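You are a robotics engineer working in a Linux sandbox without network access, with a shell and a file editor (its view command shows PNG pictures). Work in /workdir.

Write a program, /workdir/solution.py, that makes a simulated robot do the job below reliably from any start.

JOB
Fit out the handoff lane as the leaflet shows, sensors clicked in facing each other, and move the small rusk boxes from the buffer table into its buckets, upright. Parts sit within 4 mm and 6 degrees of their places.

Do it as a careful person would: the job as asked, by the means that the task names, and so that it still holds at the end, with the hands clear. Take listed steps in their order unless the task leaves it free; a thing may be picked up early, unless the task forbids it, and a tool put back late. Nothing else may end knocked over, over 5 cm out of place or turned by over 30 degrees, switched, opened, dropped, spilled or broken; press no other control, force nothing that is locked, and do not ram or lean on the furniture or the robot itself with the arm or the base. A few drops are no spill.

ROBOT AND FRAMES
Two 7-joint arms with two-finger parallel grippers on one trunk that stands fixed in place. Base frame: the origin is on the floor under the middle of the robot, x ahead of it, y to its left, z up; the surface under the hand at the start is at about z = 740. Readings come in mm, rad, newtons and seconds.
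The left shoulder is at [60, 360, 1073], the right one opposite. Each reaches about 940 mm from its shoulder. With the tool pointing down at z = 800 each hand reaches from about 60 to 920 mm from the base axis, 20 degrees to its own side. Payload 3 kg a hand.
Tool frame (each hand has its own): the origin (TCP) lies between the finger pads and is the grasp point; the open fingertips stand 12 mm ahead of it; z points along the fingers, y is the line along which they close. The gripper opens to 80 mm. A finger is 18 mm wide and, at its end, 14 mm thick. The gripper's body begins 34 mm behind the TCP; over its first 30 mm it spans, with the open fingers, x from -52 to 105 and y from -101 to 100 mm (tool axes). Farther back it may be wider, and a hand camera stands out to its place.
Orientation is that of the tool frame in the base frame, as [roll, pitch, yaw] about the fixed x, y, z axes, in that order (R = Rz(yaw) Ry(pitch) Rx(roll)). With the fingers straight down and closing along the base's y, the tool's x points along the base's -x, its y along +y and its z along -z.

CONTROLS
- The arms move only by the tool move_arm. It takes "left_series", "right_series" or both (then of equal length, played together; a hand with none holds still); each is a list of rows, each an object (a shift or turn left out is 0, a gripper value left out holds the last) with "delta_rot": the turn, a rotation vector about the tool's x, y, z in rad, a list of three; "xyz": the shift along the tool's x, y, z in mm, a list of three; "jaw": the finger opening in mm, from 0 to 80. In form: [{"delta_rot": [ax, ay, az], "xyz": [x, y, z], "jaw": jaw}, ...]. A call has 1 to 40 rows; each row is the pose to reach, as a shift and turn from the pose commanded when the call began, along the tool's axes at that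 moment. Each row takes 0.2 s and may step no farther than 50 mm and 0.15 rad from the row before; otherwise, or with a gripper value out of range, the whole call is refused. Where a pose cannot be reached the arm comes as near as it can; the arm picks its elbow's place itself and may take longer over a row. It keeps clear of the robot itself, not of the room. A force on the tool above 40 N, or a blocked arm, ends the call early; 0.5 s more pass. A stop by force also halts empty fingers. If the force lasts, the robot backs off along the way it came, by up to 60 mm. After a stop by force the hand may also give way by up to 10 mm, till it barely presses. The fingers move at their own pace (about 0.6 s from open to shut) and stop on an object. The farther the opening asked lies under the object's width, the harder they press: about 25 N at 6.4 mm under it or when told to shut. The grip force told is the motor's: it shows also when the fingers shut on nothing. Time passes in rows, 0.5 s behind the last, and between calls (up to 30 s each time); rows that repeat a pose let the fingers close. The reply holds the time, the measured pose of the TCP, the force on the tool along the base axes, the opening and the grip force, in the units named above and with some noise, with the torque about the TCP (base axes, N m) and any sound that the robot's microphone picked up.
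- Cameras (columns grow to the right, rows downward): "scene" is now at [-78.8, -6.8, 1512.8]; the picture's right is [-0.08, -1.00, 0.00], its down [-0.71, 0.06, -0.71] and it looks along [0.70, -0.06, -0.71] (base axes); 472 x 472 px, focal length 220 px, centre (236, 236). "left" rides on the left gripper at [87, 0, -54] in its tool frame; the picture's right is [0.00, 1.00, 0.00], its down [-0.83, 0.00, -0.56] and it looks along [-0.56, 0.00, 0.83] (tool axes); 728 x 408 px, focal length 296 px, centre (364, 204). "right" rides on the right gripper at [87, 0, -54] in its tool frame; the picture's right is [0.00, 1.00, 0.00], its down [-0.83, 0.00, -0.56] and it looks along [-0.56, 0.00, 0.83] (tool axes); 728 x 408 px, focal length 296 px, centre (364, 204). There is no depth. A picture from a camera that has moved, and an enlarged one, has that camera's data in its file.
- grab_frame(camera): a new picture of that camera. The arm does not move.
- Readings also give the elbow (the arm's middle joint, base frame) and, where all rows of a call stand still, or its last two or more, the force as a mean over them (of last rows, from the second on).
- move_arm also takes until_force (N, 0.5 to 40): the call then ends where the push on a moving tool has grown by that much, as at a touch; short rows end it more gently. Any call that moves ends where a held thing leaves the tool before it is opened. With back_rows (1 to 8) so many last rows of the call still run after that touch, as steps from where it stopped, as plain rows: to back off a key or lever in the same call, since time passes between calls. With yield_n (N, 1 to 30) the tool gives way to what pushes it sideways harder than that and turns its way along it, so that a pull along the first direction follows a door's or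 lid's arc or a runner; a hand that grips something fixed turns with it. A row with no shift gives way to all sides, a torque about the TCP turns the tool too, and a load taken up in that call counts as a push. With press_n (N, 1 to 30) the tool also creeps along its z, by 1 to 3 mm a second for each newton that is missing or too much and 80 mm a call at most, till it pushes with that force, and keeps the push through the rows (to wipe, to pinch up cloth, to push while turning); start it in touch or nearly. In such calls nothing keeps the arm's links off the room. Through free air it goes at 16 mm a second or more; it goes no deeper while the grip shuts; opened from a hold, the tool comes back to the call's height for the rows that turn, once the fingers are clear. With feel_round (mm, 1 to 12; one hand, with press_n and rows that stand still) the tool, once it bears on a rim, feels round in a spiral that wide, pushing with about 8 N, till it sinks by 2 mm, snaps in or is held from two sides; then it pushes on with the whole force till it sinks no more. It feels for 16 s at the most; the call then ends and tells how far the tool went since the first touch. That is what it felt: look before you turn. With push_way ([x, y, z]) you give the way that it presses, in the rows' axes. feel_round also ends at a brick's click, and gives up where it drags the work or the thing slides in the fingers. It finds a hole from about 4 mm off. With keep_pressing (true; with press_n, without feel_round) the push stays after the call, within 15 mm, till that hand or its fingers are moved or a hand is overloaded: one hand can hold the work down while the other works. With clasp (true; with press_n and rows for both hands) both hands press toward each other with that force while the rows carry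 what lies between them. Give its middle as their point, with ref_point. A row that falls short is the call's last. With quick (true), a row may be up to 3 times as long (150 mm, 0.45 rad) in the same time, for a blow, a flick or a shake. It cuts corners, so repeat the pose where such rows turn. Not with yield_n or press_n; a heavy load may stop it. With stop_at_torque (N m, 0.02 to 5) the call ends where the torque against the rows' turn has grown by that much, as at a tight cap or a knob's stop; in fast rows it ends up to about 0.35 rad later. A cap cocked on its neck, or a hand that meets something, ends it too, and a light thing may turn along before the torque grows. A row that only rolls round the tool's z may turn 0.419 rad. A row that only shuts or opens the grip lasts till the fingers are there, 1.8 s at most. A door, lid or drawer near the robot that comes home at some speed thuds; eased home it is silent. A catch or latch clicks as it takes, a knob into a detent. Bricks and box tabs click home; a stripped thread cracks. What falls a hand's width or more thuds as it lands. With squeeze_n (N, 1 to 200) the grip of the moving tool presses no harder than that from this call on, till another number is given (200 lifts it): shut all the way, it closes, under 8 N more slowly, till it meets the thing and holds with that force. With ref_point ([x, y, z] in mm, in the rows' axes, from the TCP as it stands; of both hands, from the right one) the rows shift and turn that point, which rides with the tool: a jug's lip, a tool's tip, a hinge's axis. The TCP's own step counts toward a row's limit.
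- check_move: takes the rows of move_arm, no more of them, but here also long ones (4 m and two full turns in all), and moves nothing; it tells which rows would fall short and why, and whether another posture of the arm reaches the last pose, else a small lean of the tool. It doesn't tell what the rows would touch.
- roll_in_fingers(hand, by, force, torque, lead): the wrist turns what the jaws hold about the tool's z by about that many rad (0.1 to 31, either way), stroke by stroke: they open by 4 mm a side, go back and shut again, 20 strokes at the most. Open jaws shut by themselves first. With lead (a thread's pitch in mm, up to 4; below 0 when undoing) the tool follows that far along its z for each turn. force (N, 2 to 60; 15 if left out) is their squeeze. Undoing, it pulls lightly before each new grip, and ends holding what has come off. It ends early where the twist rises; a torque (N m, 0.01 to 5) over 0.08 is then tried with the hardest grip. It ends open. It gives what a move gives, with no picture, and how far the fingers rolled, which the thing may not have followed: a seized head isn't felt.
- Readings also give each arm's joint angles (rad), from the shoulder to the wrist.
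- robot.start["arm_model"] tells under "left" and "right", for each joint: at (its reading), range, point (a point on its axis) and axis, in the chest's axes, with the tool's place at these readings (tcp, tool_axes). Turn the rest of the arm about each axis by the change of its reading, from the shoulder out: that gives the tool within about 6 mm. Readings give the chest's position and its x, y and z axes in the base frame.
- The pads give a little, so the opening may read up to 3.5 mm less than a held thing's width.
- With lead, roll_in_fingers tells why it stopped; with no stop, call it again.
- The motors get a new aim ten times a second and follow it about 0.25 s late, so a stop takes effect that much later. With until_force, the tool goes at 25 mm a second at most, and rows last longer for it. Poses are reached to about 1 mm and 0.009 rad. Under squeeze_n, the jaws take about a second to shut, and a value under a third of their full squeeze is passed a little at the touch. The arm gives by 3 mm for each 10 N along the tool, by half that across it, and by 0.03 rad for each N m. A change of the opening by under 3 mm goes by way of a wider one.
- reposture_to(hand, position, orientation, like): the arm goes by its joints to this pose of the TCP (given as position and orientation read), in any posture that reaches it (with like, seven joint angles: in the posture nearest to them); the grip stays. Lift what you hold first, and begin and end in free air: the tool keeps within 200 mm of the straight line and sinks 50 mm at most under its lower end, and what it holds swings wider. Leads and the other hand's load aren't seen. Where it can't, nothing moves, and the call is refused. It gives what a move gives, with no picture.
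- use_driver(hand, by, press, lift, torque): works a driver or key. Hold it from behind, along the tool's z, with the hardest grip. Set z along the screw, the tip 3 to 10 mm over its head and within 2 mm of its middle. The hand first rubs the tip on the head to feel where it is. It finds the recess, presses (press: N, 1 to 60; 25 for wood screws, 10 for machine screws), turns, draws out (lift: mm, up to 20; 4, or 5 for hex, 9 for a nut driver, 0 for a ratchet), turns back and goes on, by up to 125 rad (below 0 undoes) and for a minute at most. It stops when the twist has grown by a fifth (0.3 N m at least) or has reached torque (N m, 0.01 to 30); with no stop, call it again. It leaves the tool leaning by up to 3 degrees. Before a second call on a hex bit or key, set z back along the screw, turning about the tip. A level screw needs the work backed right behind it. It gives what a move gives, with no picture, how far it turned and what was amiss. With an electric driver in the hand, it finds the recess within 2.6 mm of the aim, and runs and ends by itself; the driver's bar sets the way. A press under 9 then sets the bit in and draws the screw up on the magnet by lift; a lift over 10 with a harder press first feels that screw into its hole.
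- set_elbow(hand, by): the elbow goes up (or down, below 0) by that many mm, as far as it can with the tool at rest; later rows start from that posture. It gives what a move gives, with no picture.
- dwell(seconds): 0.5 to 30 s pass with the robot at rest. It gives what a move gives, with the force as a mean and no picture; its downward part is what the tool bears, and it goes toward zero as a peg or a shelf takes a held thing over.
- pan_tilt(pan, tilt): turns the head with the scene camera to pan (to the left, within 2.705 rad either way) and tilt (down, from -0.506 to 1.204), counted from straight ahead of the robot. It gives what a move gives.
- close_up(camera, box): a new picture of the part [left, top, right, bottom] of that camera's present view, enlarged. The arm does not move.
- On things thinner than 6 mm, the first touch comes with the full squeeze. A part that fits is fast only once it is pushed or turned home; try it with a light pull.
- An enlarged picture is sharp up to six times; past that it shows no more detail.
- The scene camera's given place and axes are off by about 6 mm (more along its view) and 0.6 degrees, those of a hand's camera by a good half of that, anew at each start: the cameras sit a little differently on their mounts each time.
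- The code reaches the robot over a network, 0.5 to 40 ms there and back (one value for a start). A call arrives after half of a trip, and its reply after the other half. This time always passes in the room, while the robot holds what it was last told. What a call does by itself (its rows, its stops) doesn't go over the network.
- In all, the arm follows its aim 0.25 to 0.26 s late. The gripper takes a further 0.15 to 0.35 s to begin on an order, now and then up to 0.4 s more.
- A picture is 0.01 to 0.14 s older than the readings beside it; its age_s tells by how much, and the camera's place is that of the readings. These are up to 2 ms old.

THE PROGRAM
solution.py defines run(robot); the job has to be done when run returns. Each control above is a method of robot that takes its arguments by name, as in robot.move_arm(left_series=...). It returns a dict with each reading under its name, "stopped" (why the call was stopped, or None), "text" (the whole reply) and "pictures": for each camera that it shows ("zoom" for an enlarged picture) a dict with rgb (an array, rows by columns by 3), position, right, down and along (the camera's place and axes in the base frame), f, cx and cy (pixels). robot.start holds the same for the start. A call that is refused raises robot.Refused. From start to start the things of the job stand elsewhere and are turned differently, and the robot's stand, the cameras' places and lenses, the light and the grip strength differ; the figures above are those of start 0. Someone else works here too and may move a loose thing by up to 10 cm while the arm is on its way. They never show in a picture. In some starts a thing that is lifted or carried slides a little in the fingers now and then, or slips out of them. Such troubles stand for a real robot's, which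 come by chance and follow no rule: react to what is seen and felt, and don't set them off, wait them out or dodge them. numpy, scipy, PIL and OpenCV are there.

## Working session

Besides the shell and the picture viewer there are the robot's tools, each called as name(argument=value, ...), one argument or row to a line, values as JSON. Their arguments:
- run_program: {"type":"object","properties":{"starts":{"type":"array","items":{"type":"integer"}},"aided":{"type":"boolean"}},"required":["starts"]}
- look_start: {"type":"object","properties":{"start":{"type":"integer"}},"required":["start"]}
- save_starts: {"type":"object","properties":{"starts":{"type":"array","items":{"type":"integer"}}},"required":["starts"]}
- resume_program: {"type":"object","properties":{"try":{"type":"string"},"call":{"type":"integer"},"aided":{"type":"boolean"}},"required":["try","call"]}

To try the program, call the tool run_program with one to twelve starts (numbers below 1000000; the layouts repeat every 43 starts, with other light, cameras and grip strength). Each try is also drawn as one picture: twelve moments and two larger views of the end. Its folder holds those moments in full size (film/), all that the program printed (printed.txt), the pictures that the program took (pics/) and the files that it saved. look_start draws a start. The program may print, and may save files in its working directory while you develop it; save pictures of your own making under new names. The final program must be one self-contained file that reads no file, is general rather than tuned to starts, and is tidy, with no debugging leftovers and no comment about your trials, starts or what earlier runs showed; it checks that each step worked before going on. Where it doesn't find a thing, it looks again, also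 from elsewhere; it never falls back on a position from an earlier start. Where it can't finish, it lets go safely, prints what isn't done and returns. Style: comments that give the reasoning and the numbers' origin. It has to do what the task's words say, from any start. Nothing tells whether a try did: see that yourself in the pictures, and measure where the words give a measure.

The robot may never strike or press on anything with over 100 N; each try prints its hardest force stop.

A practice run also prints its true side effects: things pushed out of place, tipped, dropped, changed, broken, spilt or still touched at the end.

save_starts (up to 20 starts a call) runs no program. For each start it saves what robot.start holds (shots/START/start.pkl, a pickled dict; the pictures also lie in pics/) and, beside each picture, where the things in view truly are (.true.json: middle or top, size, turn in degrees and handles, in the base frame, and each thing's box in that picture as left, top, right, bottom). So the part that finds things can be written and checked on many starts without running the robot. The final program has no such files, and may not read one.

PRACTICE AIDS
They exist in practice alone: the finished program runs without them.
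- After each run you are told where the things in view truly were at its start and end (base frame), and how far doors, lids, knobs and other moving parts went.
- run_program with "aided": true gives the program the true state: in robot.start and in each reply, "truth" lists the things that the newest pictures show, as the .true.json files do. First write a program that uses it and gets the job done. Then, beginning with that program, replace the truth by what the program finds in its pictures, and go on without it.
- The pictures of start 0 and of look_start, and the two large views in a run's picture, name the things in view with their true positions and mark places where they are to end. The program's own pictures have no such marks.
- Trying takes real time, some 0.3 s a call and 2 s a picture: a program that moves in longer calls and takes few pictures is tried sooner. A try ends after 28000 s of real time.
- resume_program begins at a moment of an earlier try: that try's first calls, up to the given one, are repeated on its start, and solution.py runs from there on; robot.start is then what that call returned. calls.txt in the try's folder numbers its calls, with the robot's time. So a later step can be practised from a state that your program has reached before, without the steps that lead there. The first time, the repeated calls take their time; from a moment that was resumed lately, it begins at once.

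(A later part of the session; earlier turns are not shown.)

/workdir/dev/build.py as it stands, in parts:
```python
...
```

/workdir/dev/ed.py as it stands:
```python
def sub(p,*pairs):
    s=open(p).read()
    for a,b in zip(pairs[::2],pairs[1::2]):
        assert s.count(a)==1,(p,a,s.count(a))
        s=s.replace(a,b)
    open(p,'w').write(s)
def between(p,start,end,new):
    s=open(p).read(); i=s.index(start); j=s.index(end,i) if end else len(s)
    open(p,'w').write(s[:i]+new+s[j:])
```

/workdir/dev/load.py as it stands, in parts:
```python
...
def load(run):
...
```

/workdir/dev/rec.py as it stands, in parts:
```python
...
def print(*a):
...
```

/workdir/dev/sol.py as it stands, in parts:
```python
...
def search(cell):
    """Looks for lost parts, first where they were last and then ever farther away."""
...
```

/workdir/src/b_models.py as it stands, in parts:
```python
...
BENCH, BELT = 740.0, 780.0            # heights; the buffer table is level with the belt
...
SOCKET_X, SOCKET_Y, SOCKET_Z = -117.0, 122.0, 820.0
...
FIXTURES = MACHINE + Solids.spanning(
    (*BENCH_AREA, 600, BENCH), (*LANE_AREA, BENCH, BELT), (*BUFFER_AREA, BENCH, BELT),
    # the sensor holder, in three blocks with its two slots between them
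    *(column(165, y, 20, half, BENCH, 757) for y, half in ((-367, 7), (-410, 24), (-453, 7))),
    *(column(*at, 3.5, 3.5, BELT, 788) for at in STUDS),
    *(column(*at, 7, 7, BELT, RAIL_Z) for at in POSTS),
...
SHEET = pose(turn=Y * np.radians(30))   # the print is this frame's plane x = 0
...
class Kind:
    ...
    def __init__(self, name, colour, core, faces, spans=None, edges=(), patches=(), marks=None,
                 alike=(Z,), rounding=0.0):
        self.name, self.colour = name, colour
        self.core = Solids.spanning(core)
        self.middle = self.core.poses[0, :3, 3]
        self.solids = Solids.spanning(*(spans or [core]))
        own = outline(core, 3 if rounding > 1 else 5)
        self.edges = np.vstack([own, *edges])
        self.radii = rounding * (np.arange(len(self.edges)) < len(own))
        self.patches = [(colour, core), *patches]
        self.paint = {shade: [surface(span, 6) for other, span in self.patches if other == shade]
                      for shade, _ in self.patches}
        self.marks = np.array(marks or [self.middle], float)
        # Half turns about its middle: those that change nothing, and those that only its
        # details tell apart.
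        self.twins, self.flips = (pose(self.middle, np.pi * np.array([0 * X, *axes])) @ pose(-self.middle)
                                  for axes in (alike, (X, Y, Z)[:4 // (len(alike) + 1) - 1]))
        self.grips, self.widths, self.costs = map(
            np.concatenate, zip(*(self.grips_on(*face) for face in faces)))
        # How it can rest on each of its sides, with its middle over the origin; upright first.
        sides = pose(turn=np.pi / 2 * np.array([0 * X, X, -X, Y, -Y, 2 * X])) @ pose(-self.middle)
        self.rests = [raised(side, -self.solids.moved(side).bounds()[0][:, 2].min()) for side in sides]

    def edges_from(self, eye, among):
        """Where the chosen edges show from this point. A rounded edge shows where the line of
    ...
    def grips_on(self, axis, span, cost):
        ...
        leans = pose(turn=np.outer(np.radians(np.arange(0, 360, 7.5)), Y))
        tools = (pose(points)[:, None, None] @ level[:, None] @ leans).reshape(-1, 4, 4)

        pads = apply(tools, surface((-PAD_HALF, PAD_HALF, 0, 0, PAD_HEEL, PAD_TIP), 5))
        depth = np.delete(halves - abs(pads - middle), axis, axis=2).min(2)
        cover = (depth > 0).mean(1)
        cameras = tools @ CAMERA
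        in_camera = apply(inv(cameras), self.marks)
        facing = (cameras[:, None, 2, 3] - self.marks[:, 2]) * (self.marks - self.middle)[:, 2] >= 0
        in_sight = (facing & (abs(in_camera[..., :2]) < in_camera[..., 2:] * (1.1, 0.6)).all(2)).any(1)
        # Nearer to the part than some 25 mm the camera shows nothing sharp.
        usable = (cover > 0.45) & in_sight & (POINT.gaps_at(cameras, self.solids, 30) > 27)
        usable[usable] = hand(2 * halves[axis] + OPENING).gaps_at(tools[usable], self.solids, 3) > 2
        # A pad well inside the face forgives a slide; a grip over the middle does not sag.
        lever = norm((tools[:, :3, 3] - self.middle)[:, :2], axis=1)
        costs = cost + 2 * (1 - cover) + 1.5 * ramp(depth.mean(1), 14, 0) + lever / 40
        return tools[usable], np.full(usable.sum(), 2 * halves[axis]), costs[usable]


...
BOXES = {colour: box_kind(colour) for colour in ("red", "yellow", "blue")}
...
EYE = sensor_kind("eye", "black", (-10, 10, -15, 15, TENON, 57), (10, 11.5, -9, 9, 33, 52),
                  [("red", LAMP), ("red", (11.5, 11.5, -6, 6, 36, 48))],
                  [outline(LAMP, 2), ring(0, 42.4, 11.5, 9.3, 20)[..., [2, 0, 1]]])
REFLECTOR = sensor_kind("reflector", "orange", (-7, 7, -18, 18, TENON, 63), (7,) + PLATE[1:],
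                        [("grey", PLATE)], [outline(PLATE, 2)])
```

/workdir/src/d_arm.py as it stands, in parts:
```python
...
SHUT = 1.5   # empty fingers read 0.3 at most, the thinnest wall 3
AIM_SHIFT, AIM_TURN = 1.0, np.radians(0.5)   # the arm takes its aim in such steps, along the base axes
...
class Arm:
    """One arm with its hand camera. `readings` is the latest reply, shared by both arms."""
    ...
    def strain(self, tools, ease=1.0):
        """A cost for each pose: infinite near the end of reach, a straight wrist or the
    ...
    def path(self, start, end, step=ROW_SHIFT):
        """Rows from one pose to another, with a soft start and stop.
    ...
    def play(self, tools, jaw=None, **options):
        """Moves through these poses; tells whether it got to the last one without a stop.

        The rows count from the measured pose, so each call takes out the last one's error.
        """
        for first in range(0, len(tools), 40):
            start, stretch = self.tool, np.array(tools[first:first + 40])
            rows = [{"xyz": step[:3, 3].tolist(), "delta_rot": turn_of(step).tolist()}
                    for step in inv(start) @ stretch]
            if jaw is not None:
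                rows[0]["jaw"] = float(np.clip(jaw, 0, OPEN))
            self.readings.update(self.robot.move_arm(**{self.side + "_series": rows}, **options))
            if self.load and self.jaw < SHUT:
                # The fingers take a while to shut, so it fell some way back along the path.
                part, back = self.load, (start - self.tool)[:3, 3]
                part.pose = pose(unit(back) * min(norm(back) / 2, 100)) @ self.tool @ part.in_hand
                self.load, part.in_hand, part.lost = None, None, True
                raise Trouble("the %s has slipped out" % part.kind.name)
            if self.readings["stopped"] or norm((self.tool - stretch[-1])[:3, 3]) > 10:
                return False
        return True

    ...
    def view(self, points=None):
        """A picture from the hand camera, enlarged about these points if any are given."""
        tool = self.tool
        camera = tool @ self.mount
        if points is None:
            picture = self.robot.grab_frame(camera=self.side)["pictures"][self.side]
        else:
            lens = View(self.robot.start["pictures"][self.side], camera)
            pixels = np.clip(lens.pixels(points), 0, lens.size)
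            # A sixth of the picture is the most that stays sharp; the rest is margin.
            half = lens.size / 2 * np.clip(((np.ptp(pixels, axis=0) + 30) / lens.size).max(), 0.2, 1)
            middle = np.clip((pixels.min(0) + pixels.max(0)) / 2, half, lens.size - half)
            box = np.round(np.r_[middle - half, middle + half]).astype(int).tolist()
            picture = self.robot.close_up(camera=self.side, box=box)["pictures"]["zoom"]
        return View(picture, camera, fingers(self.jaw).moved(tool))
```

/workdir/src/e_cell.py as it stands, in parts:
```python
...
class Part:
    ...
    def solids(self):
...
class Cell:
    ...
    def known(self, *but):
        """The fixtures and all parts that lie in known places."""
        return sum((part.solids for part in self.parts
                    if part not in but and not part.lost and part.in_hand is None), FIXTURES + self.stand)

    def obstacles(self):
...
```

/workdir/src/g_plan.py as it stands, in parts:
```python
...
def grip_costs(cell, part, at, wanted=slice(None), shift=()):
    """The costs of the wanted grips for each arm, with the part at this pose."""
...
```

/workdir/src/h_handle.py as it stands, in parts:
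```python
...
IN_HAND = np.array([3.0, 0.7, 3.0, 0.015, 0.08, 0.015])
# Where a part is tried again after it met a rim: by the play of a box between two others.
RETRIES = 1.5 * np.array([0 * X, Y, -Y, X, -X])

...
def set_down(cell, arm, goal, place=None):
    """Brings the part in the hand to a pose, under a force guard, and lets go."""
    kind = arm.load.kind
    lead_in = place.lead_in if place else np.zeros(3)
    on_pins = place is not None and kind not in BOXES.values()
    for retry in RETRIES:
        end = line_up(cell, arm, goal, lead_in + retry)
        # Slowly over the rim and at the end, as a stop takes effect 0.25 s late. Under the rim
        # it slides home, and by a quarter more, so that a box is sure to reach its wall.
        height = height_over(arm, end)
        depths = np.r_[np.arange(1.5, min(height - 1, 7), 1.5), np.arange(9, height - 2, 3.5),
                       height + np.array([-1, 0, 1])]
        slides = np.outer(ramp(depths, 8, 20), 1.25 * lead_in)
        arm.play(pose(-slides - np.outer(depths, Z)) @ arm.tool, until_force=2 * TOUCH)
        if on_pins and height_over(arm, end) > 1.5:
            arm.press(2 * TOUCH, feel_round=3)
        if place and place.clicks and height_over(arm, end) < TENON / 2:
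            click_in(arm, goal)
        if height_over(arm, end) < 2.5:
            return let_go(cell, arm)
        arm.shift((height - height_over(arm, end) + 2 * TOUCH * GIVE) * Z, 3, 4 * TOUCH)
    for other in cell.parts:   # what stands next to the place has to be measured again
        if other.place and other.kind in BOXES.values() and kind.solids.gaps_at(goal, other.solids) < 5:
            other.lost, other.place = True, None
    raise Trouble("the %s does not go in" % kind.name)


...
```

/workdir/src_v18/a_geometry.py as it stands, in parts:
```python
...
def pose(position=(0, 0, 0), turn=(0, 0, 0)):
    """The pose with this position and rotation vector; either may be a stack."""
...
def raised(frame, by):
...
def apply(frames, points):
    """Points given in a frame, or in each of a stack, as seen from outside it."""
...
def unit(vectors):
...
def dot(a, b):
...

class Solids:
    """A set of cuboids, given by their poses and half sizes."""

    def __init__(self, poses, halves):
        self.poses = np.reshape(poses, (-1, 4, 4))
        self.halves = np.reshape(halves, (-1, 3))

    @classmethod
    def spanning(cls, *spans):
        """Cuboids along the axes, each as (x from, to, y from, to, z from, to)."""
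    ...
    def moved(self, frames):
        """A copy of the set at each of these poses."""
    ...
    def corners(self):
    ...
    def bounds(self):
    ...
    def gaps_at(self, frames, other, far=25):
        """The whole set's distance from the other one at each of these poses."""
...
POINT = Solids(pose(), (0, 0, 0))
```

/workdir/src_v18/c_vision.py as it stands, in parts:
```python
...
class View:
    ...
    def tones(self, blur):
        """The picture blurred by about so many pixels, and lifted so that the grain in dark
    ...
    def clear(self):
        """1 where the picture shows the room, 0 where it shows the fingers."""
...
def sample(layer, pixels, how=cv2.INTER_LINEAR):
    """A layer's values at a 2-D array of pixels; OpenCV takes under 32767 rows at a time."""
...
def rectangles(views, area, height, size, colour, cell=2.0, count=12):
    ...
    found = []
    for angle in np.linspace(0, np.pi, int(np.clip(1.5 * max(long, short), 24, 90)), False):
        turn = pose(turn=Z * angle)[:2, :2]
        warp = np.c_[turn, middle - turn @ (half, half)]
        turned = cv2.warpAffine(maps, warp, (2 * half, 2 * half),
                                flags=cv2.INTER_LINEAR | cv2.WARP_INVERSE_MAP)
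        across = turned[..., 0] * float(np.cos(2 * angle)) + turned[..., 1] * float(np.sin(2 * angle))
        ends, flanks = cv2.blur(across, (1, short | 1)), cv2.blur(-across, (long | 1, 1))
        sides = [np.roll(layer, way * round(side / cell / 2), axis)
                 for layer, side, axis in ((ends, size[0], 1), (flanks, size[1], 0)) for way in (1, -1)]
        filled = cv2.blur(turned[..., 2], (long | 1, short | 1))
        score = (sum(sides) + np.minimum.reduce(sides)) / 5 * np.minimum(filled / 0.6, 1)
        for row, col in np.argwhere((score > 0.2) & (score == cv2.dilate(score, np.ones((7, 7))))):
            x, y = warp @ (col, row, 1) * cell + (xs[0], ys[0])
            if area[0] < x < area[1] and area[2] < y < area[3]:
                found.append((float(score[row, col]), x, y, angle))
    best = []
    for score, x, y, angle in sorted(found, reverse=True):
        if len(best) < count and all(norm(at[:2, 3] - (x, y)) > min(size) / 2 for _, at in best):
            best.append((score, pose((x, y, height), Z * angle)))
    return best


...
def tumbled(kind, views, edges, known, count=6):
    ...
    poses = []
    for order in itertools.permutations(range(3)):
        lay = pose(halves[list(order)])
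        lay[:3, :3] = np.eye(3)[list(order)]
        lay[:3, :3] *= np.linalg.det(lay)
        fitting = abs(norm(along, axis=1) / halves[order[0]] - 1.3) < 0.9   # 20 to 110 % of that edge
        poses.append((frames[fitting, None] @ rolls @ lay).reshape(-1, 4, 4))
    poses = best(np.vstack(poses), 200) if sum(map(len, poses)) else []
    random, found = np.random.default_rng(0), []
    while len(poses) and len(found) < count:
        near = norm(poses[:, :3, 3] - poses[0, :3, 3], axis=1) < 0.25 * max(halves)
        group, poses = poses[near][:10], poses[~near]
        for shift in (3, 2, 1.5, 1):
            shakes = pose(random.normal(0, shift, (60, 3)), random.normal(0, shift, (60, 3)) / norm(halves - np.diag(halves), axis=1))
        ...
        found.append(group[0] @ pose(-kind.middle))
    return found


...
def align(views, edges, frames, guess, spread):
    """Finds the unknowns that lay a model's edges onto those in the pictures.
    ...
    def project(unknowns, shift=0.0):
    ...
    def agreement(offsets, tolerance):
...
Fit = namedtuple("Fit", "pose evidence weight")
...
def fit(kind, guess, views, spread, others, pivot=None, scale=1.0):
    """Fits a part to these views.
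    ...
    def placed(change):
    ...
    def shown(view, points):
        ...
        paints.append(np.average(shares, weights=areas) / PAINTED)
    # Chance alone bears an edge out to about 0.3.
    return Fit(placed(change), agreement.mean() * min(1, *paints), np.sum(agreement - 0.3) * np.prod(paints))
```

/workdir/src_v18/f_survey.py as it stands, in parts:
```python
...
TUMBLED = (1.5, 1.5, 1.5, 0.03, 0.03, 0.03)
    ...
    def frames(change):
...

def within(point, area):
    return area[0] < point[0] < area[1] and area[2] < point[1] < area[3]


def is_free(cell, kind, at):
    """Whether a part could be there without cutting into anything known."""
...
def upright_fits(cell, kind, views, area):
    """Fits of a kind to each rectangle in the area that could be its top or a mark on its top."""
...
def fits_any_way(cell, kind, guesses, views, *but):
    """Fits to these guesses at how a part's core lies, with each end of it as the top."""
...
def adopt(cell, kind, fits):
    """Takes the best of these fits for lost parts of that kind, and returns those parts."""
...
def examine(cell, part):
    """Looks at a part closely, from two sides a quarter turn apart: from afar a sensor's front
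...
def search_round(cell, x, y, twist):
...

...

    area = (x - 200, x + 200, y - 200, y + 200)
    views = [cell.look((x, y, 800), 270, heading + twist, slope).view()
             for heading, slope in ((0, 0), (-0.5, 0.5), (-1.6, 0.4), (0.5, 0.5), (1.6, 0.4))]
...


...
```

```bash
cd /workdir && cat > solution.py <<'EOF'
import numpy as np
def run(robot):
    for k in range(26):
        r = robot.move_arm(right_series=[{"xyz":[0,0,1.0]}]*3)
        if k>5: print(k, r['right_position'], r['right_contact_force'], r['right_moment'], r['stopped'] or '')
        if np.linalg.norm(r['right_contact_force'])>12: break
    print(r['right_elbow'], r['right_joint angles'], r['left_position'], r['left_elbow'])
    robot.grab_frame(camera='right'); robot.grab_frame(camera='scene')
    robot.close_up(camera='scene', box=[150,130,310,290])
    robot.move_arm(right_series=[{"xyz":[0,0,-10.0]}]*3)
EOF
```

```text
(no output)
```

resume_program(
  try="019_start86",
  call=846,
)

```text
start 86: the program ran to its end; ended at 1855 s after 30 calls; force stops 5, the hardest at 57 N; side effects: none; picture: runs/020_start86/film.png
truly, at the start (base frame, mm): lane bucket middle [649.0, -265.0, 756.0], turned 75.0 degrees; lane bucket middle [464.0, -180.0, 756.0], turned 55.0 degrees; lane bucket middle [562.0, -510.0, 756.0], turned -156.0 degrees; lane bucket middle [840.0, -253.0, 756.0], turned 95.0 degrees; guide rail middle [622.0, -387.0, 750.0], turned -93.0 degrees; guide rail middle [645.0, -430.0, 750.0], turned -89.0 degrees; small rusk box middle [782.0, 330.0, 817.0], turned -91.0 degrees; small rusk box middle [532.0, 396.0, 817.0], turned 149.0 degrees; small rusk box middle [609.0, 384.0, 817.0], turned -96.0 degrees; small rusk box middle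 [631.0, 233.0, 817.0], turned 43.0 degrees; small rusk box middle [776.0, 396.0, 817.0], turned -91.0 degrees; small rusk box middle [707.0, 244.0, 817.0], turned -92.0 degrees; small rusk box middle [628.0, 309.0, 817.0], turned -93.0 degrees; small rusk box middle [706.0, 322.0, 817.0], turned 42.0 degrees; small rusk box middle [538.0, 294.0, 817.0], turned -67.0 degrees; small rusk box middle [706.0, 392.0, 817.0], turned -87.0 degrees
truly, at the end (base frame, mm): lane bucket middle [661.0, -266.0, 756.0], turned 75.0 degrees; lane bucket middle [635.0, -1.0, 804.0], turned 92.0 degrees; lane bucket middle [782.0, 0.0, 796.0], turned 90.0 degrees; lane bucket middle [704.0, 0.0, 796.0], turned 90.0 degrees; guide rail middle [678.0, 123.0, 792.0], turned 90.0 degrees; guide rail middle [645.0, -430.0, 750.0], turned -89.0 degrees; small rusk box middle [782.0, 330.0, 817.0], turned -91.0 degrees; small rusk box middle [532.0, 396.0, 817.0], turned 149.0 degrees; small rusk box middle [708.0, 187.0, 817.0], turned -94.0 degrees; small rusk box middle [781.0, 42.0, 828.0], turned 90.0 degrees; small rusk box middle [776.0, 396.0, 817.0], turned -91.0 degrees; small rusk box middle [707.0, 244.0, 817.0], turned -92.0 degrees; small rusk box middle [635.0, 280.0, 817.0], turned -93.0 degrees; small rusk box middle [706.0, 322.0, 817.0], turned 42.0 degrees; small rusk box middle [782.0, 1.0, 828.0], turned 89.0 degrees; small rusk box middle [706.0, 392.0, 817.0], turned -87.0 degrees
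6 [372.6, -168.0, 794.8] [-0.6, -0.1, -0.7] [0.0, -0.01, -0.01] 
7 [372.6, -169.1, 793.6] [-0.4, -0.6, -0.1] [0.0, 0.04, -0.02] 
8 [374.0, -169.0, 793.8] [0.1, -0.3, -0.3] [0.03, -0.01, 0.0] 
9 [373.6, -169.9, 792.6] [0.0, -0.5, -0.1] [0.0, 0.01, 0.01] 
10 [373.5, -170.9, 791.6] [0.8, 0.4, 0.0] [-0.02, -0.01, 0.02] 
11 [374.5, -172.0, 791.6] [0.2, 0.1, 0.3] [-0.01, 0.01, 0.02] 
12 [374.6, -171.9, 790.7] [0.1, 0.1, 0.1] [0.02, 0.02, 0.02] 
13 [374.6, -173.1, 790.9] [-0.2, 0.5, 0.1] [-0.03, 0.02, 0.01] 
14 [374.5, -174.0, 789.7] [-0.2, 0.5, 0.7] [-0.01, 0.02, 0.0] 
15 [374.3, -175.1, 789.6] [0.3, -0.2, 1.0] [0.0, -0.01, -0.01] 
16 [375.5, -175.9, 788.6] [0.4, -0.3, 0.5] [0.01, 0.01, 0.03] 
17 [375.6, -175.8, 787.8] [-0.7, 0.0, -0.1] [-0.03, 0.0, -0.01] 
18 [375.5, -177.1, 787.8] [-0.2, 0.5, -0.4] [0.0, -0.02, 0.03] 
19 [375.4, -178.1, 786.8] [0.3, 1.0, -0.3] [-0.01, -0.01, -0.01] 
20 [375.3, -179.0, 786.0] [0.2, 0.2, 0.5] [0.0, 0.02, -0.01] 
21 [376.4, -178.9, 785.7] [-0.5, 0.4, 0.4] [-0.03, -0.03, 0.03] 
22 [376.4, -180.1, 784.7] [0.4, -0.5, 0.3] [0.0, -0.04, 0.01] 
23 [376.2, -180.8, 783.9] [0.7, 0.5, -0.9] [0.0, -0.01, 0.02] 
24 [376.4, -181.9, 783.8] [0.9, 0.3, 0.5] [0.03, 0.0, 0.03] 
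25 [376.4, -181.9, 782.8] [0.4, -0.1, -0.3] [-0.01, -0.02, -0.02] 
[216.1, -225.6, 1326.1] [0.653, 0.428, 0.148, 2.452, -0.941, 1.098, -1.04] [426.8, 490.2, 1096.6] [-44.9, 431.3, 1373.4]
```

```bash
cd /workdir && python - <<'EOF'
import pickle,numpy as np,re
for run in ('019_start86','019_start89','019_start92'):
    L=pickle.load(open(f'runs/{run}/log.pkl','rb')); T=open(f'runs/{run}/trace.txt').read().split('\n')
    chaos=[int(re.search(r'\[(\d+)\]',l).group(1)) for l in T if 'CHAOS' in l]
    plans=[(int(re.search(r'\[(\d+)\]',l).group(1)),re.sub(r' +',' ',l).replace('.00','')) for l in T if '==' in l]
    for i,(n,kw,o) in enumerate(L):
        if 'left the tool' in str(o.get('stopped')) and not any(0<i-c<4 for c in chaos):
            s='left' if 'left_series' in kw else 'right'
            print(run[-2:],i,s,o['stopped'][:18],'rows',len(kw[s+'_series']),{k:v for k,v in kw.items() if 'series' not in k},'grip before',L[i-1][2].get(s+'_grasp_force'),L[i-1][2].get(s+'_grip_width'),'after',o[s+'_grip_width'],[p for p in plans if p[0]<i][-1][1][6:])
EOF
```

```text
86 128 right stopped in row 6 ( rows 6 {} grip before 37.4 3.0 after 0.0 == bucket 2 right bucket from [ 175 -252 740] to [ 39 0 780] cost 1.6 w 4 lean 0 [-27 0 27]
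86 329 right stopped in row 5 ( rows 5 {} grip before 36.7 21.5 after 0.0 == eye right eye from [-315 95 755] to [-117 122 807] cost 8.3 w 22 lean 37 [ 1 -15 51]
86 797 right stopped in row 18  rows 20 {} grip before 16.4 38.9 after 10.8 == left box of row 4 right blue box from [-252 71 765] to [-290 70 740] cost 7.4 w 40 lean 45 [-5 0 61]
89 229 left stopped in row 8 ( rows 14 {} grip before 33.1 15.6 after 0.2 == right rail left rail from [ -16 -145 760] to aside cost 8.7 w 20 lean 15 [131 -0 0]
92 371 left stopped in row 26  rows 26 {} grip before 17.3 39.0 after 5.3 == right box of row 2 left blue box from [-131 290 780] to [ 39 -42 791] cost 0.7 w 40 lean 7 [ 0 0 65]
92 445 left stopped in row 2 ( rows 2 {} grip before 17.7 39.1 after 7.7 == right box of row 2 left blue box from [ 24 1 808] to [ 39 -42 791] cost 2.9 w 40 lean 6 [-5 0 69]
```

```bash
cd /workdir && python - <<'EOF'
import glob,re
for f in sorted(glob.glob('runs/01[89]_*/trace.txt')):
    cur='';res={}
    for l in open(f):
        if '==' in l:
            m=re.search(r'== (\w+) box of row (\d) (\w+).*to \[.* 791.00\] cost \S+ w (\d+)',l); cur=m and (m.group(2),m.group(1)); 
            if cur: res[cur]=dict(arm=m.group(3)[0],n=0,t=0)
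        elif cur:
            if "until_force': 10.0}" in l: res[cur]['n']+=1; res[cur]['z']=l.split()[-1]
            m=re.search(r"fit +\w+ box ev \S+ \[ *(\S+) +(\S+) +(\S+)\] \[ *(\S+)",l)
            if m and res[cur]['n']: res[cur]['y']=(float(m.group(2)),float(m.group(4)))
    for r in '1234':
        if all((r,s) in res and 'y' in res[r,s] for s in('left','right','middle')):
            a,b,m=(res[r,s] for s in('left','right','middle'))
            print(f[5:16],r,'L %5.1f %4.0f R %5.1f %4.0f'%(*a['y'],*b['y']),'play %.1f'%(3+a['y'][0]-b['y'][0]),'mid %5.1f'%((a['y'][0]+b['y'][0])/2),'| M',m['arm'],m['n'],m['y'][0])
EOF
```

```text
018_start44 1 L  -0.7    6 R  -0.5    1 play 2.9 mid  -0.6 | M l 1 -0.62
018_start44 2 L   0.5   -3 R  -0.3   -2 play 3.8 mid   0.1 | M l 1 -1.58
018_start44 3 L   0.3   -2 R  -0.5   -1 play 3.9 mid  -0.1 | M l 1 -0.81
018_start44 4 L   2.5   -4 R  -0.0   -1 play 5.5 mid   1.2 | M r 1 1.49
018_start45 1 L  -0.1    3 R   0.7   -3 play 2.2 mid   0.3 | M r 1 0.17
018_start45 2 L  -0.4    0 R  -0.4    1 play 3.0 mid  -0.4 | M l 1 -1.49
018_start45 4 L  -0.1    6 R  -0.3   -4 play 3.3 mid  -0.2 | M l 1 -1.07
018_start47 1 L  -0.8    1 R  -1.0    1 play 3.3 mid  -0.9 | M l 2 -1.66
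018_start47 2 L   0.3    1 R  -0.2   -0 play 3.5 mid   0.0 | M l 2 0.39
018_start47 3 L  -0.0   -0 R   0.3    2 play 2.7 mid   0.1 | M r 4 0.8
018_start47 4 L   0.3    0 R  -0.7   -0 play 4.0 mid  -0.2 | M r 1 -0.11
018_start50 1 L  -0.0   -1 R  -0.1   -0 play 3.1 mid  -0.1 | M l 1 1.08
018_start50 2 L  -0.6    2 R  -0.1   -0 play 2.5 mid  -0.4 | M l 3 -1.04
018_start50 3 L  -0.2    1 R  -0.1    2 play 2.9 mid  -0.2 | M l 1 -1.43
018_start50 4 L  -0.1    0 R   0.4    1 play 2.5 mid   0.2 | M r 2 1.36
018_start53 1 L  -0.6    2 R  -0.3    2 play 2.6 mid  -0.4 | M r 1 0.86
019_start86 1 L   0.1    0 R  -0.2   -1 play 3.3 mid  -0.1 | M l 1 0.28
019_start86 2 L  -0.7    1 R  -0.2    0 play 2.5 mid  -0.4 | M l 1 -0.04
019_start86 3 L   0.1   -0 R   0.1   -1 play 2.9 mid   0.1 | M l 1 -0.64
019_start86 4 L   0.0    3 R   1.0    1 play 2.0 mid   0.5 | M l 2 1.14
019_start89 1 L  -0.2   -0 R  -0.1   -3 play 2.8 mid  -0.2 | M l 1 -0.02
019_start89 2 L   0.3   -1 R  -0.1   -1 play 3.4 mid   0.1 | M l 1 0.66
019_start89 3 L   0.0   -1 R  -0.3   -2 play 3.4 mid  -0.2 | M r 1 0.84
019_start89 4 L   0.2   -2 R  -0.5   -0 play 3.8 mid  -0.2 | M r 1 0.89
019_start92 1 L  -0.8    1 R  -0.8    0 play 3.1 mid  -0.8 | M l 1 0.74
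019_start92 2 L   0.0   -0 R  -0.2   -1 play 3.2 mid  -0.1 | M l 1 -0.97
019_start92 3 L   0.3    1 R  -0.4   -0 play 3.7 mid  -0.0 | M l 1 -0.61
019_start92 4 L  -0.1    0 R  -0.3   -2 play 3.1 mid  -0.2 | M l 1 -0.21
019_start94 1 L   0.3   -1 R  -0.4    0 play 3.7 mid  -0.0 | M r 1 -0.31
019_start94 2 L  -0.0   -0 R   0.4   -3 play 2.6 mid   0.2 | M l 4 -1.57
019_start94 3 L  -0.3   -1 R   1.0   -3 play 1.7 mid   0.3 | M l 1 -0.76
019_start94 4 L   0.2    1 R   0.4   -2 play 2.8 mid   0.3 | M l 1 -0.54
```

```bash
cd /workdir && python - <<'EOF'
import sys; sys.path.insert(0,'dev')
from ed import *
sub('src/d_arm.py', '''            if self.load and self.jaw < SHUT:
''', '''            if self.load and self.jaw < max(SHUT, self.held_at / 2):
''')
sub('src/h_handle.py', '''# Where a part is tried again after it met a rim: by the play of a box between two others.
RETRIES = 1.5 * np.array([0 * X, Y, -Y, X, -X])''', '''# Where a part is tried, one after the other, while it meets a rim. Chamfers and feeling round
# help all but the middle box, which has only 1.5 mm of play to each side.
RETRIES = np.outer((0, 1, -1, 2, -2), Y)''')
EOF
awk 'length>100{print FILENAME":"FNR": "$0}' src/*.py; python dev/build.py; python -m pyflakes solution.py 2>&1 | head; python - <<'EOF'
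import ast,re,collections
s=open('/workdir/solution.py').read(); t=ast.parse(s)
names=[n.name for n in ast.walk(t) if isinstance(n,(ast.FunctionDef,ast.ClassDef))]+[x.id for n in t.body if isinstance(n,ast.Assign) for tg in n.targets for x in ast.walk(tg) if isinstance(x,ast.Name)]+[n.attr for n in ast.walk(t) if isinstance(n,ast.Attribute) and isinstance(n.ctx,ast.Store)]
print([n for n in set(names) if len(re.findall(r'\b'+n+r'\b',s))<2])
EOF
```

```text
src/b_models.py:142:         self.twins, self.flips = (pose(self.middle, np.pi * np.array([0 * X, *axes])) @ pose(-self.middle)
src/b_models.py:148:         self.rests = [raised(side, -self.solids.moved(side).bounds()[0][:, 2].min()) for side in sides]
src/b_models.py:161:         """Its grips drawn back along the fingers and turned about them, and its widths for those."""
src/b_models.py:188:         in_sight = (facing & (abs(in_camera[..., :2]) < in_camera[..., 2:] * (1.1, 0.6)).all(2)).any(1)
src/c_vision.py:102:         grey = cv2.normalize(np.log(self.tones(0.6)[..., channel]), None, 0, 255, cv2.NORM_MINMAX, cv2.CV_8U)
src/c_vision.py:104:         ends = ends[(norm(ends[:, 0] - ends[:, 1], axis=1) > 10) & sample(self.clear(), ends).any(1)]
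src/c_vision.py:131:     xs, ys = (np.arange(low - margin, high + margin, cell / 2) for low, high in (area[:2], area[2:]))
src/c_vision.py:150:         across = turned[..., 0] * float(np.cos(2 * angle)) + turned[..., 1] * float(np.sin(2 * angle))
src/c_vision.py:153:                  for layer, side, axis in ((ends, size[0], 1), (flanks, size[1], 0)) for way in (1, -1)]
src/c_vision.py:179:             depths = (other_normals[j] @ (other_eye - eye))[:, None] / dot(rays[i], other_normals[j, None])
src/c_vision.py:205:         points, along = apply(poses, outlines[:, 0]), outlines[:, 1] @ poses[:, :3, :3].swapaxes(1, 2)
src/c_vision.py:230:         fitting = abs(norm(along, axis=1) / halves[order[0]] - 1.3) < 0.9   # 20 to 110 % of that edge
src/c_vision.py:238:             shakes = pose(random.normal(0, shift, (60, 3)), random.normal(0, shift, (60, 3)) / norm(halves - np.diag(halves), axis=1))
src/c_vision.py:251:     profile = sum(sample(view.tones(step), lines + k * sideways, cv2.INTER_CUBIC) for k in (-1, 0, 1))
src/c_vision.py:256:     summits = offsets[2:-2] + step * (before - after) / np.minimum(2 * (before - 2 * here + after), -1e-6)
src/c_vision.py:282:     normals = [unit(ahead - at)[:, ::-1] * (1, -1) for at, ahead in zip(pixels, project(guess, 0.1))]
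src/c_vision.py:283:     slopes = np.stack([dot(np.vstack(project(guess + nudge / 100)) - np.vstack(pixels), np.vstack(normals))
src/c_vision.py:339:         sights = [(view, kind.edges_from(apply(inv(placed(change)), view.eye), shown(view, kind.edges[:, 0])))
src/c_vision.py:355:     return Fit(placed(change), agreement.mean() * min(1, *paints), np.sum(agreement - 0.3) * np.prod(paints))
src/d_arm.py:13: AIM_SHIFT, AIM_TURN = 1.0, np.radians(0.5)   # the arm takes its aim in such steps, along the base axes
src/d_arm.py:208:             half = lens.size / 2 * np.clip(((np.ptp(pixels, axis=0) + 30) / lens.size).max(), 0.2, 1)
src/e_cell.py:50:         self.left, self.right = self.arms = [Arm(robot, side, readings) for side in ("left", "right")]
src/e_cell.py:55:         self.stand = Solids.spanning((0, 200, -300, 450, 0, 312)).moved(pose((190, -533, BENCH)) @ SHEET)
src/e_cell.py:60:                     if part not in but and not part.lost and part.in_hand is None), FIXTURES + self.stand)
src/e_cell.py:100:             waypoints = [b for a, b in zip([start] + waypoints, waypoints) if abs(a - b).max() > 1e-3]
src/e_cell.py:144:         costs = np.array([costs + arm.strain(tools, ease=1.5) + (arm in self.parked) for arm in arms])
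src/f_survey.py:39:             [view], (x - 40, x + 40, y - 40, y + 40), SOCKET_Z, (17, 10.8), "black", 1, 1) if score > 0.6]
src/f_survey.py:60:             ([near], 150, 1.2 * side, 0.5), ([near], 150, -1.5 * side, 0.5), ([far], 150, -1.5 * side, 0.5)):
src/f_survey.py:109:         change, _ = align([view], [edges], lambda change: [inv(view.camera) @ placed(change) @ SHEET],
src/f_survey.py:165:     return [fit(kind, guess @ flip, views, TUMBLED, cell.known(*but)) for guess in guesses for flip in kind.flips]
src/f_survey.py:188:     best = max(fits_any_way(cell, part.kind, [part.pose], views, part), key=lambda found: found.weight)
src/f_survey.py:216:         for part in [part for kind in kinds for part in adopt(cell, kind, upright_fits(cell, kind, views, area))]:
src/f_survey.py:239:     others = [part for part in cell.parts if not part.lost and part not in found and within(part.middle, area)]
src/g_plan.py:193:             leaving += [grip_costs(cell, parts[0], goal) + fall / 6 for goal in raised(place.goals, fall)]
src/h_handle.py:63:     fits = [fit(kind, tool @ part.in_hand, [view], IN_HAND * (wider, 1, wider, 1, wider, 1), cell.known(),
src/h_handle.py:143:         if other.place and other.kind in BOXES.values() and kind.solids.gaps_at(goal, other.solids) < 5:
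src/h_handle.py:150:     at, evidence, _ = fit(part.kind, goal, [arm.view()], (1.5, 1.5, 1.5, 0.015, 0.015, 0.02), cell.known(part))
python3.13: No module named pyflakes
['__add__']
```

```bash
cd /workdir && python - <<'EOF'
import sys; sys.path.insert(0,'dev')
from ed import *
sub('src/b_models.py',
'''        self.twins, self.flips = (pose(self.middle, np.pi * np.array([0 * X, *axes])) @ pose(-self.middle)
                                  for axes in (alike, (X, Y, Z)[:4 // (len(alike) + 1) - 1]))
''', '''        self.twins, self.flips = (
            pose(self.middle, np.pi * np.array([0 * X, *axes])) @ pose(-self.middle)
            for axes in (alike, (X, Y, Z)[:4 // (len(alike) + 1) - 1]))
''',
'''        # How it can rest on each of its sides, with its middle over the origin; upright first.
''', '''        # How it rests on each of its sides, with its middle over the origin; upright first.
''',
'''        self.rests = [raised(side, -self.solids.moved(side).bounds()[0][:, 2].min()) for side in sides]
''', '''        self.rests = [raised(side, -self.solids.moved(side).corners()[..., 2].min())
                      for side in sides]
''',
'"""Its grips drawn back along the fingers and turned about them, and its widths for those."""',
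'"""Its grips drawn back along the fingers and turned about them, and their widths."""',
'''        facing = (cameras[:, None, 2, 3] - self.marks[:, 2]) * (self.marks - self.middle)[:, 2] >= 0
        in_sight = (facing & (abs(in_camera[..., :2]) < in_camera[..., 2:] * (1.1, 0.6)).all(2)).any(1)
        # Nearer to the part than some 25 mm the camera shows nothing sharp.
        usable = (cover > 0.45) & in_sight & (POINT.gaps_at(cameras, self.solids, 30) > 27)
''', '''        facing = (cameras[:, None, 2, 3] - self.marks[:, 2]) * (self.marks - self.middle)[:, 2] >= 0
        framed = (abs(in_camera[..., :2]) < in_camera[..., 2:] * (1.1, 0.6)).all(2)   # 90 % of it
        # Nearer to the part than some 25 mm the camera shows nothing sharp.
        in_sight = (facing & framed).any(1) & (POINT.gaps_at(cameras, self.solids, 30) > 27)
        usable = (cover > 0.45) & in_sight
''')
sub('src/b_models.py', '''        framed = (abs(in_camera[..., :2]) < in_camera[..., 2:] * (1.1, 0.6)).all(2)   # 90 % of it
''', '''        # The picture reaches 1.23 and 0.69 focal lengths from its centre; a tenth is margin.
        framed = (abs(in_camera[..., :2]) < in_camera[..., 2:] * (1.1, 0.6)).all(2)
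''')
sub('src/c_vision.py',
'''        grey = cv2.normalize(np.log(self.tones(0.6)[..., channel]), None, 0, 255, cv2.NORM_MINMAX, cv2.CV_8U)
''', '''        grey = np.log(self.tones(0.6)[..., channel])
        grey = cv2.normalize(grey, None, 0, 255, cv2.NORM_MINMAX, cv2.CV_8U)
''',
'''        ends = ends[(norm(ends[:, 0] - ends[:, 1], axis=1) > 10) & sample(self.clear(), ends).any(1)]
''', '''        long = norm(ends[:, 0] - ends[:, 1], axis=1) > 10
        ends = ends[long & sample(self.clear(), ends).any(1)]
''',
'''    xs, ys = (np.arange(low - margin, high + margin, cell / 2) for low, high in (area[:2], area[2:]))
''', '''    xs, ys = (np.arange(area[k] - margin, area[k + 1] + margin, cell / 2) for k in (0, 2))
''',
'''        across = turned[..., 0] * float(np.cos(2 * angle)) + turned[..., 1] * float(np.sin(2 * angle))
''', '''        across = turned[..., :2] @ np.float32([np.cos(2 * angle), np.sin(2 * angle)])
''',
'''        sides = [np.roll(layer, way * round(side / cell / 2), axis)
                 for layer, side, axis in ((ends, size[0], 1), (flanks, size[1], 0)) for way in (1, -1)]
''', '''        sides = [np.roll(layer, way * round(side / cell / 2), axis) for way in (1, -1)
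                 for layer, side, axis in ((ends, size[0], 1), (flanks, size[1], 0))]
''',
'''            depths = (other_normals[j] @ (other_eye - eye))[:, None] / dot(rays[i], other_normals[j, None])
''', '''            planes = other_normals[j, None]
            depths = dot(other_eye - eye, planes) / dot(rays[i], planes)
''',
'''        points, along = apply(poses, outlines[:, 0]), outlines[:, 1] @ poses[:, :3, :3].swapaxes(1, 2)
''', '''        points = apply(poses, outlines[:, 0])
        along = outlines[:, 1] @ poses[:, :3, :3].swapaxes(1, 2)
''',
'''        fitting = abs(norm(along, axis=1) / halves[order[0]] - 1.3) < 0.9   # 20 to 110 % of that edge
        poses.append((frames[fitting, None] @ rolls @ lay).reshape(-1, 4, 4))
''', '''        share = norm(along, axis=1) / (2 * halves[order[0]])   # an edge often shows only in part
        poses.append((frames[(share > 0.2) & (share < 1.1), None] @ rolls @ lay).reshape(-1, 4, 4))
''',
'''    random, found = np.random.default_rng(0), []
''', '''    random, found = np.random.default_rng(0), []
    levers = norm(halves - np.diag(halves), axis=1)   # of the corners, about each axis
''',
'''            shakes = pose(random.normal(0, shift, (60, 3)), random.normal(0, shift, (60, 3)) / norm(halves - np.diag(halves), axis=1))
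''', '''            shakes = pose(random.normal(0, shift, (60, 3)),
                          random.normal(0, shift, (60, 3)) / levers)
''',
'''    profile = sum(sample(view.tones(step), lines + k * sideways, cv2.INTER_CUBIC) for k in (-1, 0, 1))
''', '''    profile = sum(sample(view.tones(step), lines + k * sideways, cv2.INTER_CUBIC)
                  for k in (-1, 0, 1))
''',
'''    summits = offsets[2:-2] + step * (before - after) / np.minimum(2 * (before - 2 * here + after), -1e-6)
''', '''    curvature = np.minimum(before - 2 * here + after, -1e-6)
    summits = offsets[2:-2] + step * (before - after) / (2 * curvature)
''',
'''    normals = [unit(ahead - at)[:, ::-1] * (1, -1) for at, ahead in zip(pixels, project(guess, 0.1))]
    slopes = np.stack([dot(np.vstack(project(guess + nudge / 100)) - np.vstack(pixels), np.vstack(normals))
                       for nudge in np.diag(spread)], axis=1) * 100
''', '''    normals = [unit(ahead - at)[:, ::-1] * (1, -1)
               for at, ahead in zip(pixels, project(guess, 0.1))]
    nudged = np.array([np.vstack(project(guess + nudge / 100)) for nudge in np.diag(spread)])
    slopes = 100 * dot(nudged - np.vstack(pixels), np.vstack(normals)).T
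''',
'''        sights = [(view, kind.edges_from(apply(inv(placed(change)), view.eye), shown(view, kind.edges[:, 0])))
                  for view in views]
''', '''        sights = [(view, kind.edges_from(apply(inv(placed(change)), view.eye),
                                         shown(view, kind.edges[:, 0]))) for view in views]
''',
'''    # Chance alone bears an edge out to about 0.3.
    return Fit(placed(change), agreement.mean() * min(1, *paints), np.sum(agreement - 0.3) * np.prod(paints))
''', '''    weight = np.sum(agreement - 0.3) * np.prod(paints)   # chance alone bears an edge out to 0.3
    return Fit(placed(change), agreement.mean() * min(1, *paints), weight)
''')
sub('src/d_arm.py',
'''AIM_SHIFT, AIM_TURN = 1.0, np.radians(0.5)   # the arm takes its aim in such steps, along the base axes
''', '''AIM_SHIFT, AIM_TURN = 1.0, np.radians(0.5)   # the steps in which the arm aims, along the base axes
''',
'''            half = lens.size / 2 * np.clip(((np.ptp(pixels, axis=0) + 30) / lens.size).max(), 0.2, 1)
''', '''            share = ((np.ptp(pixels, axis=0) + 30) / lens.size).max()
            half = lens.size / 2 * np.clip(share, 0.2, 1)
''',
'''            # A sixth of the picture is the most that stays sharp; the rest is margin.
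''', '''            # With a margin of 15 pixels; less than a fifth of the picture would gain nothing.
''')
sub('src/e_cell.py',
'''        self.left, self.right = self.arms = [Arm(robot, side, readings) for side in ("left", "right")]
''', '''        self.left, self.right = Arm(robot, "left", readings), Arm(robot, "right", readings)
        self.arms = [self.left, self.right]
''',
'''        self.stand = Solids.spanning((0, 200, -300, 450, 0, 312)).moved(pose((190, -533, BENCH)) @ SHEET)
''', '''        self.stand = Solids.spanning((0, 200, -300, 450, 0, 312)).moved(
            pose((190, -533, BENCH)) @ SHEET)
''',
'''        return sum((part.solids for part in self.parts
                    if part not in but and not part.lost and part.in_hand is None), FIXTURES + self.stand)
''', '''        resting = [part for part in self.parts if not part.lost and part.in_hand is None]
        return sum((part.solids for part in resting if part not in but), FIXTURES + self.stand)
''',
'''            waypoints = [b for a, b in zip([start] + waypoints, waypoints) if abs(a - b).max() > 1e-3]
''', '''            waypoints = [b for a, b in zip([start] + waypoints, waypoints)
                         if abs(a - b).max() > 1e-3]
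''',
'''        costs = np.array([costs + arm.strain(tools, ease=1.5) + (arm in self.parked) for arm in arms])
''', '''        costs = costs + [arm.strain(tools, ease=1.5) + (arm in self.parked) for arm in arms]
''')
sub('src/f_survey.py',
'''            [view], (x - 40, x + 40, y - 40, y + 40), SOCKET_Z, (17, 10.8), "black", 1, 1) if score > 0.6]
''', '''            [view], around(x, y, 40), SOCKET_Z, (17, 10.8), "black", 1, 1) if score > 0.6]
''',
'''            ([near], 150, 1.2 * side, 0.5), ([near], 150, -1.5 * side, 0.5), ([far], 150, -1.5 * side, 0.5)):
''', '''            ([near], 150, 1.2 * side, 0.5), ([near], 150, -1.5 * side, 0.5),
            ([far], 150, -1.5 * side, 0.5)):
''',
'''        change, _ = align([view], [edges], lambda change: [inv(view.camera) @ placed(change) @ SHEET],
                          change, narrowing * np.array([4, 3, 0.05]))
''', '''        change, _ = align(
            [view], [edges], lambda change: [inv(view.camera) @ placed(change) @ SHEET],
            change, narrowing * np.array([4, 3, 0.05]))
''',
'''def within(point, area):
    return area[0] < point[0] < area[1] and area[2] < point[1] < area[3]


''', '',
'''    return [fit(kind, guess @ flip, views, TUMBLED, cell.known(*but)) for guess in guesses for flip in kind.flips]
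''', '''    return [fit(kind, guess @ flip, views, TUMBLED, cell.known(*but))
            for guess in guesses for flip in kind.flips]
''',
'''    best = max(fits_any_way(cell, part.kind, [part.pose], views, part), key=lambda found: found.weight)
''', '''    fits = fits_any_way(cell, part.kind, [part.pose], views, part)
    best = max(fits, key=lambda found: found.weight)
''',
'''        for part in [part for kind in kinds for part in adopt(cell, kind, upright_fits(cell, kind, views, area))]:
            if part.kind in (EYE, REFLECTOR):
                examine(cell, part)
''', '''        for kind in kinds:
            for part in adopt(cell, kind, upright_fits(cell, kind, views, area)):
                if kind in (EYE, REFLECTOR):
                    examine(cell, part)
''',
'''    area = (x - 200, x + 200, y - 200, y + 200)
''', '''    area = around(x, y, 200)
''',
'''    others = [part for part in cell.parts if not part.lost and part not in found and within(part.middle, area)]
''', '''    others = [part for part in cell.parts
              if not part.lost and part not in found and within(part.middle, area)]
''')
sub('src/a_geometry.py', '''class Solids:''', '''def around(x, y, reach):
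    """A square area, as (x from, to, y from, to)."""
    return x - reach, x + reach, y - reach, y + reach


def within(point, area):
    return area[0] < point[0] < area[1] and area[2] < point[1] < area[3]


class Solids:''')
sub('src/c_vision.py', "if area[0] < x < area[1] and area[2] < y < area[3]:", "if within((x, y), area):")
sub('src/g_plan.py', '''            leaving += [grip_costs(cell, parts[0], goal) + fall / 6 for goal in raised(place.goals, fall)]
''', '''            leaving += [grip_costs(cell, parts[0], goal) + fall / 6
                        for goal in raised(place.goals, fall)]
''')
sub('src/h_handle.py',
'''    fits = [fit(kind, tool @ part.in_hand, [view], IN_HAND * (wider, 1, wider, 1, wider, 1), cell.known(),
                tool, scale) for wider in (1, 3)]
    at, evidence, _ = fits[int(fits[1].evidence > fits[0].evidence + 0.05)]
''', '''    # A wider search finds a long slide; as it is less exact, it has to be clearly better.
    near, wide = (fit(kind, tool @ part.in_hand, [view], spread, cell.known(), tool, scale)
                  for spread in (IN_HAND, IN_HAND * (3, 1, 3, 1, 3, 1)))
    at, evidence, _ = wide if wide.evidence > near.evidence + 0.05 else near
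''',
'''    for other in cell.parts:   # what stands next to the place has to be measured again
        if other.place and other.kind in BOXES.values() and kind.solids.gaps_at(goal, other.solids) < 5:
''', '''    for other in cell.parts:   # the boxes next to the place have to be measured again
        if other.kind in BOXES.values() and kind.solids.gaps_at(goal, other.solids) < 5:
''',
'''    at, evidence, _ = fit(part.kind, goal, [arm.view()], (1.5, 1.5, 1.5, 0.015, 0.015, 0.02), cell.known(part))
''', '''    at, evidence, _ = fit(part.kind, goal, [arm.view()], LET_GO, cell.known(part))
''',
'''# Where a part is tried, one''', '''LET_GO = (1.5, 1.5, 1.5, 0.015, 0.015, 0.02)   # how far it may then settle, in the lane's frame
# Where a part is tried, one''')
sub('src/h_handle.py', '''        if other.kind in BOXES.values() and kind.solids.gaps_at(goal, other.solids) < 5:
            other.lost, other.place = True, None
''', '''        beside = other.place and kind.solids.gaps_at(goal, other.solids) < 5
        if beside and other.kind in BOXES.values():
            other.lost, other.place = True, None
''')
EOF
awk 'length>100{print FILENAME":"FNR": "$0}' src/*.py; python dev/build.py; cd dev; timeout 300 python tum.py 2>&1 | cut -c1-150 | grep -v flips | head -12
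```

```text
016_start1 175 3 400 1.2
   rail 2.5 1.6 [('0.80 303', [7.0, -109.0, 792.0]), ('0.53 102', [-28.0, -108.0, 805.0]), ('0.43 70', [38.0, -111.0, 788.0]), ('0.42 49', [-85.0, -10
    up [-0.34 -0.01 -0.94]
016_start8 232 3 400 1.2
   eye 2.8 4.8 [('0.63 136', [-205.0, 136.0, 750.0]), ('0.64 135', [-205.0, 136.0, 750.0]), ('0.61 130', [-205.0, 136.0, 751.0]), ('0.59 108', [-205.0
    up [ 0.97 -0.24  0.05]
016_start8 92 3 400 1.4
   bucket 4.6 1.7 [('0.62 358', [134.0, -246.0, 756.0]), ('0.46 193', [133.0, -246.0, 760.0]), ('0.34 33', [131.0, -244.0, 788.0])]
    up [-0.01 -0.    1.  ]
016_start0 442 3 400 1.1
   blue box 5.8 2.5 [('0.75 314', [47.0, 228.0, 800.0]), ('0.42 65', [48.0, 217.0, 798.0]), ('0.40 27', [53.0, 216.0, 805.0]), ('0.61 222', [46.0, 227
    up [ 0.02 -1.    0.  ]
```

```bash
cd /workdir && python dev/build.py dev/rec.py dev/x4.py dev/chaos.py
```

```text
(no output)
```

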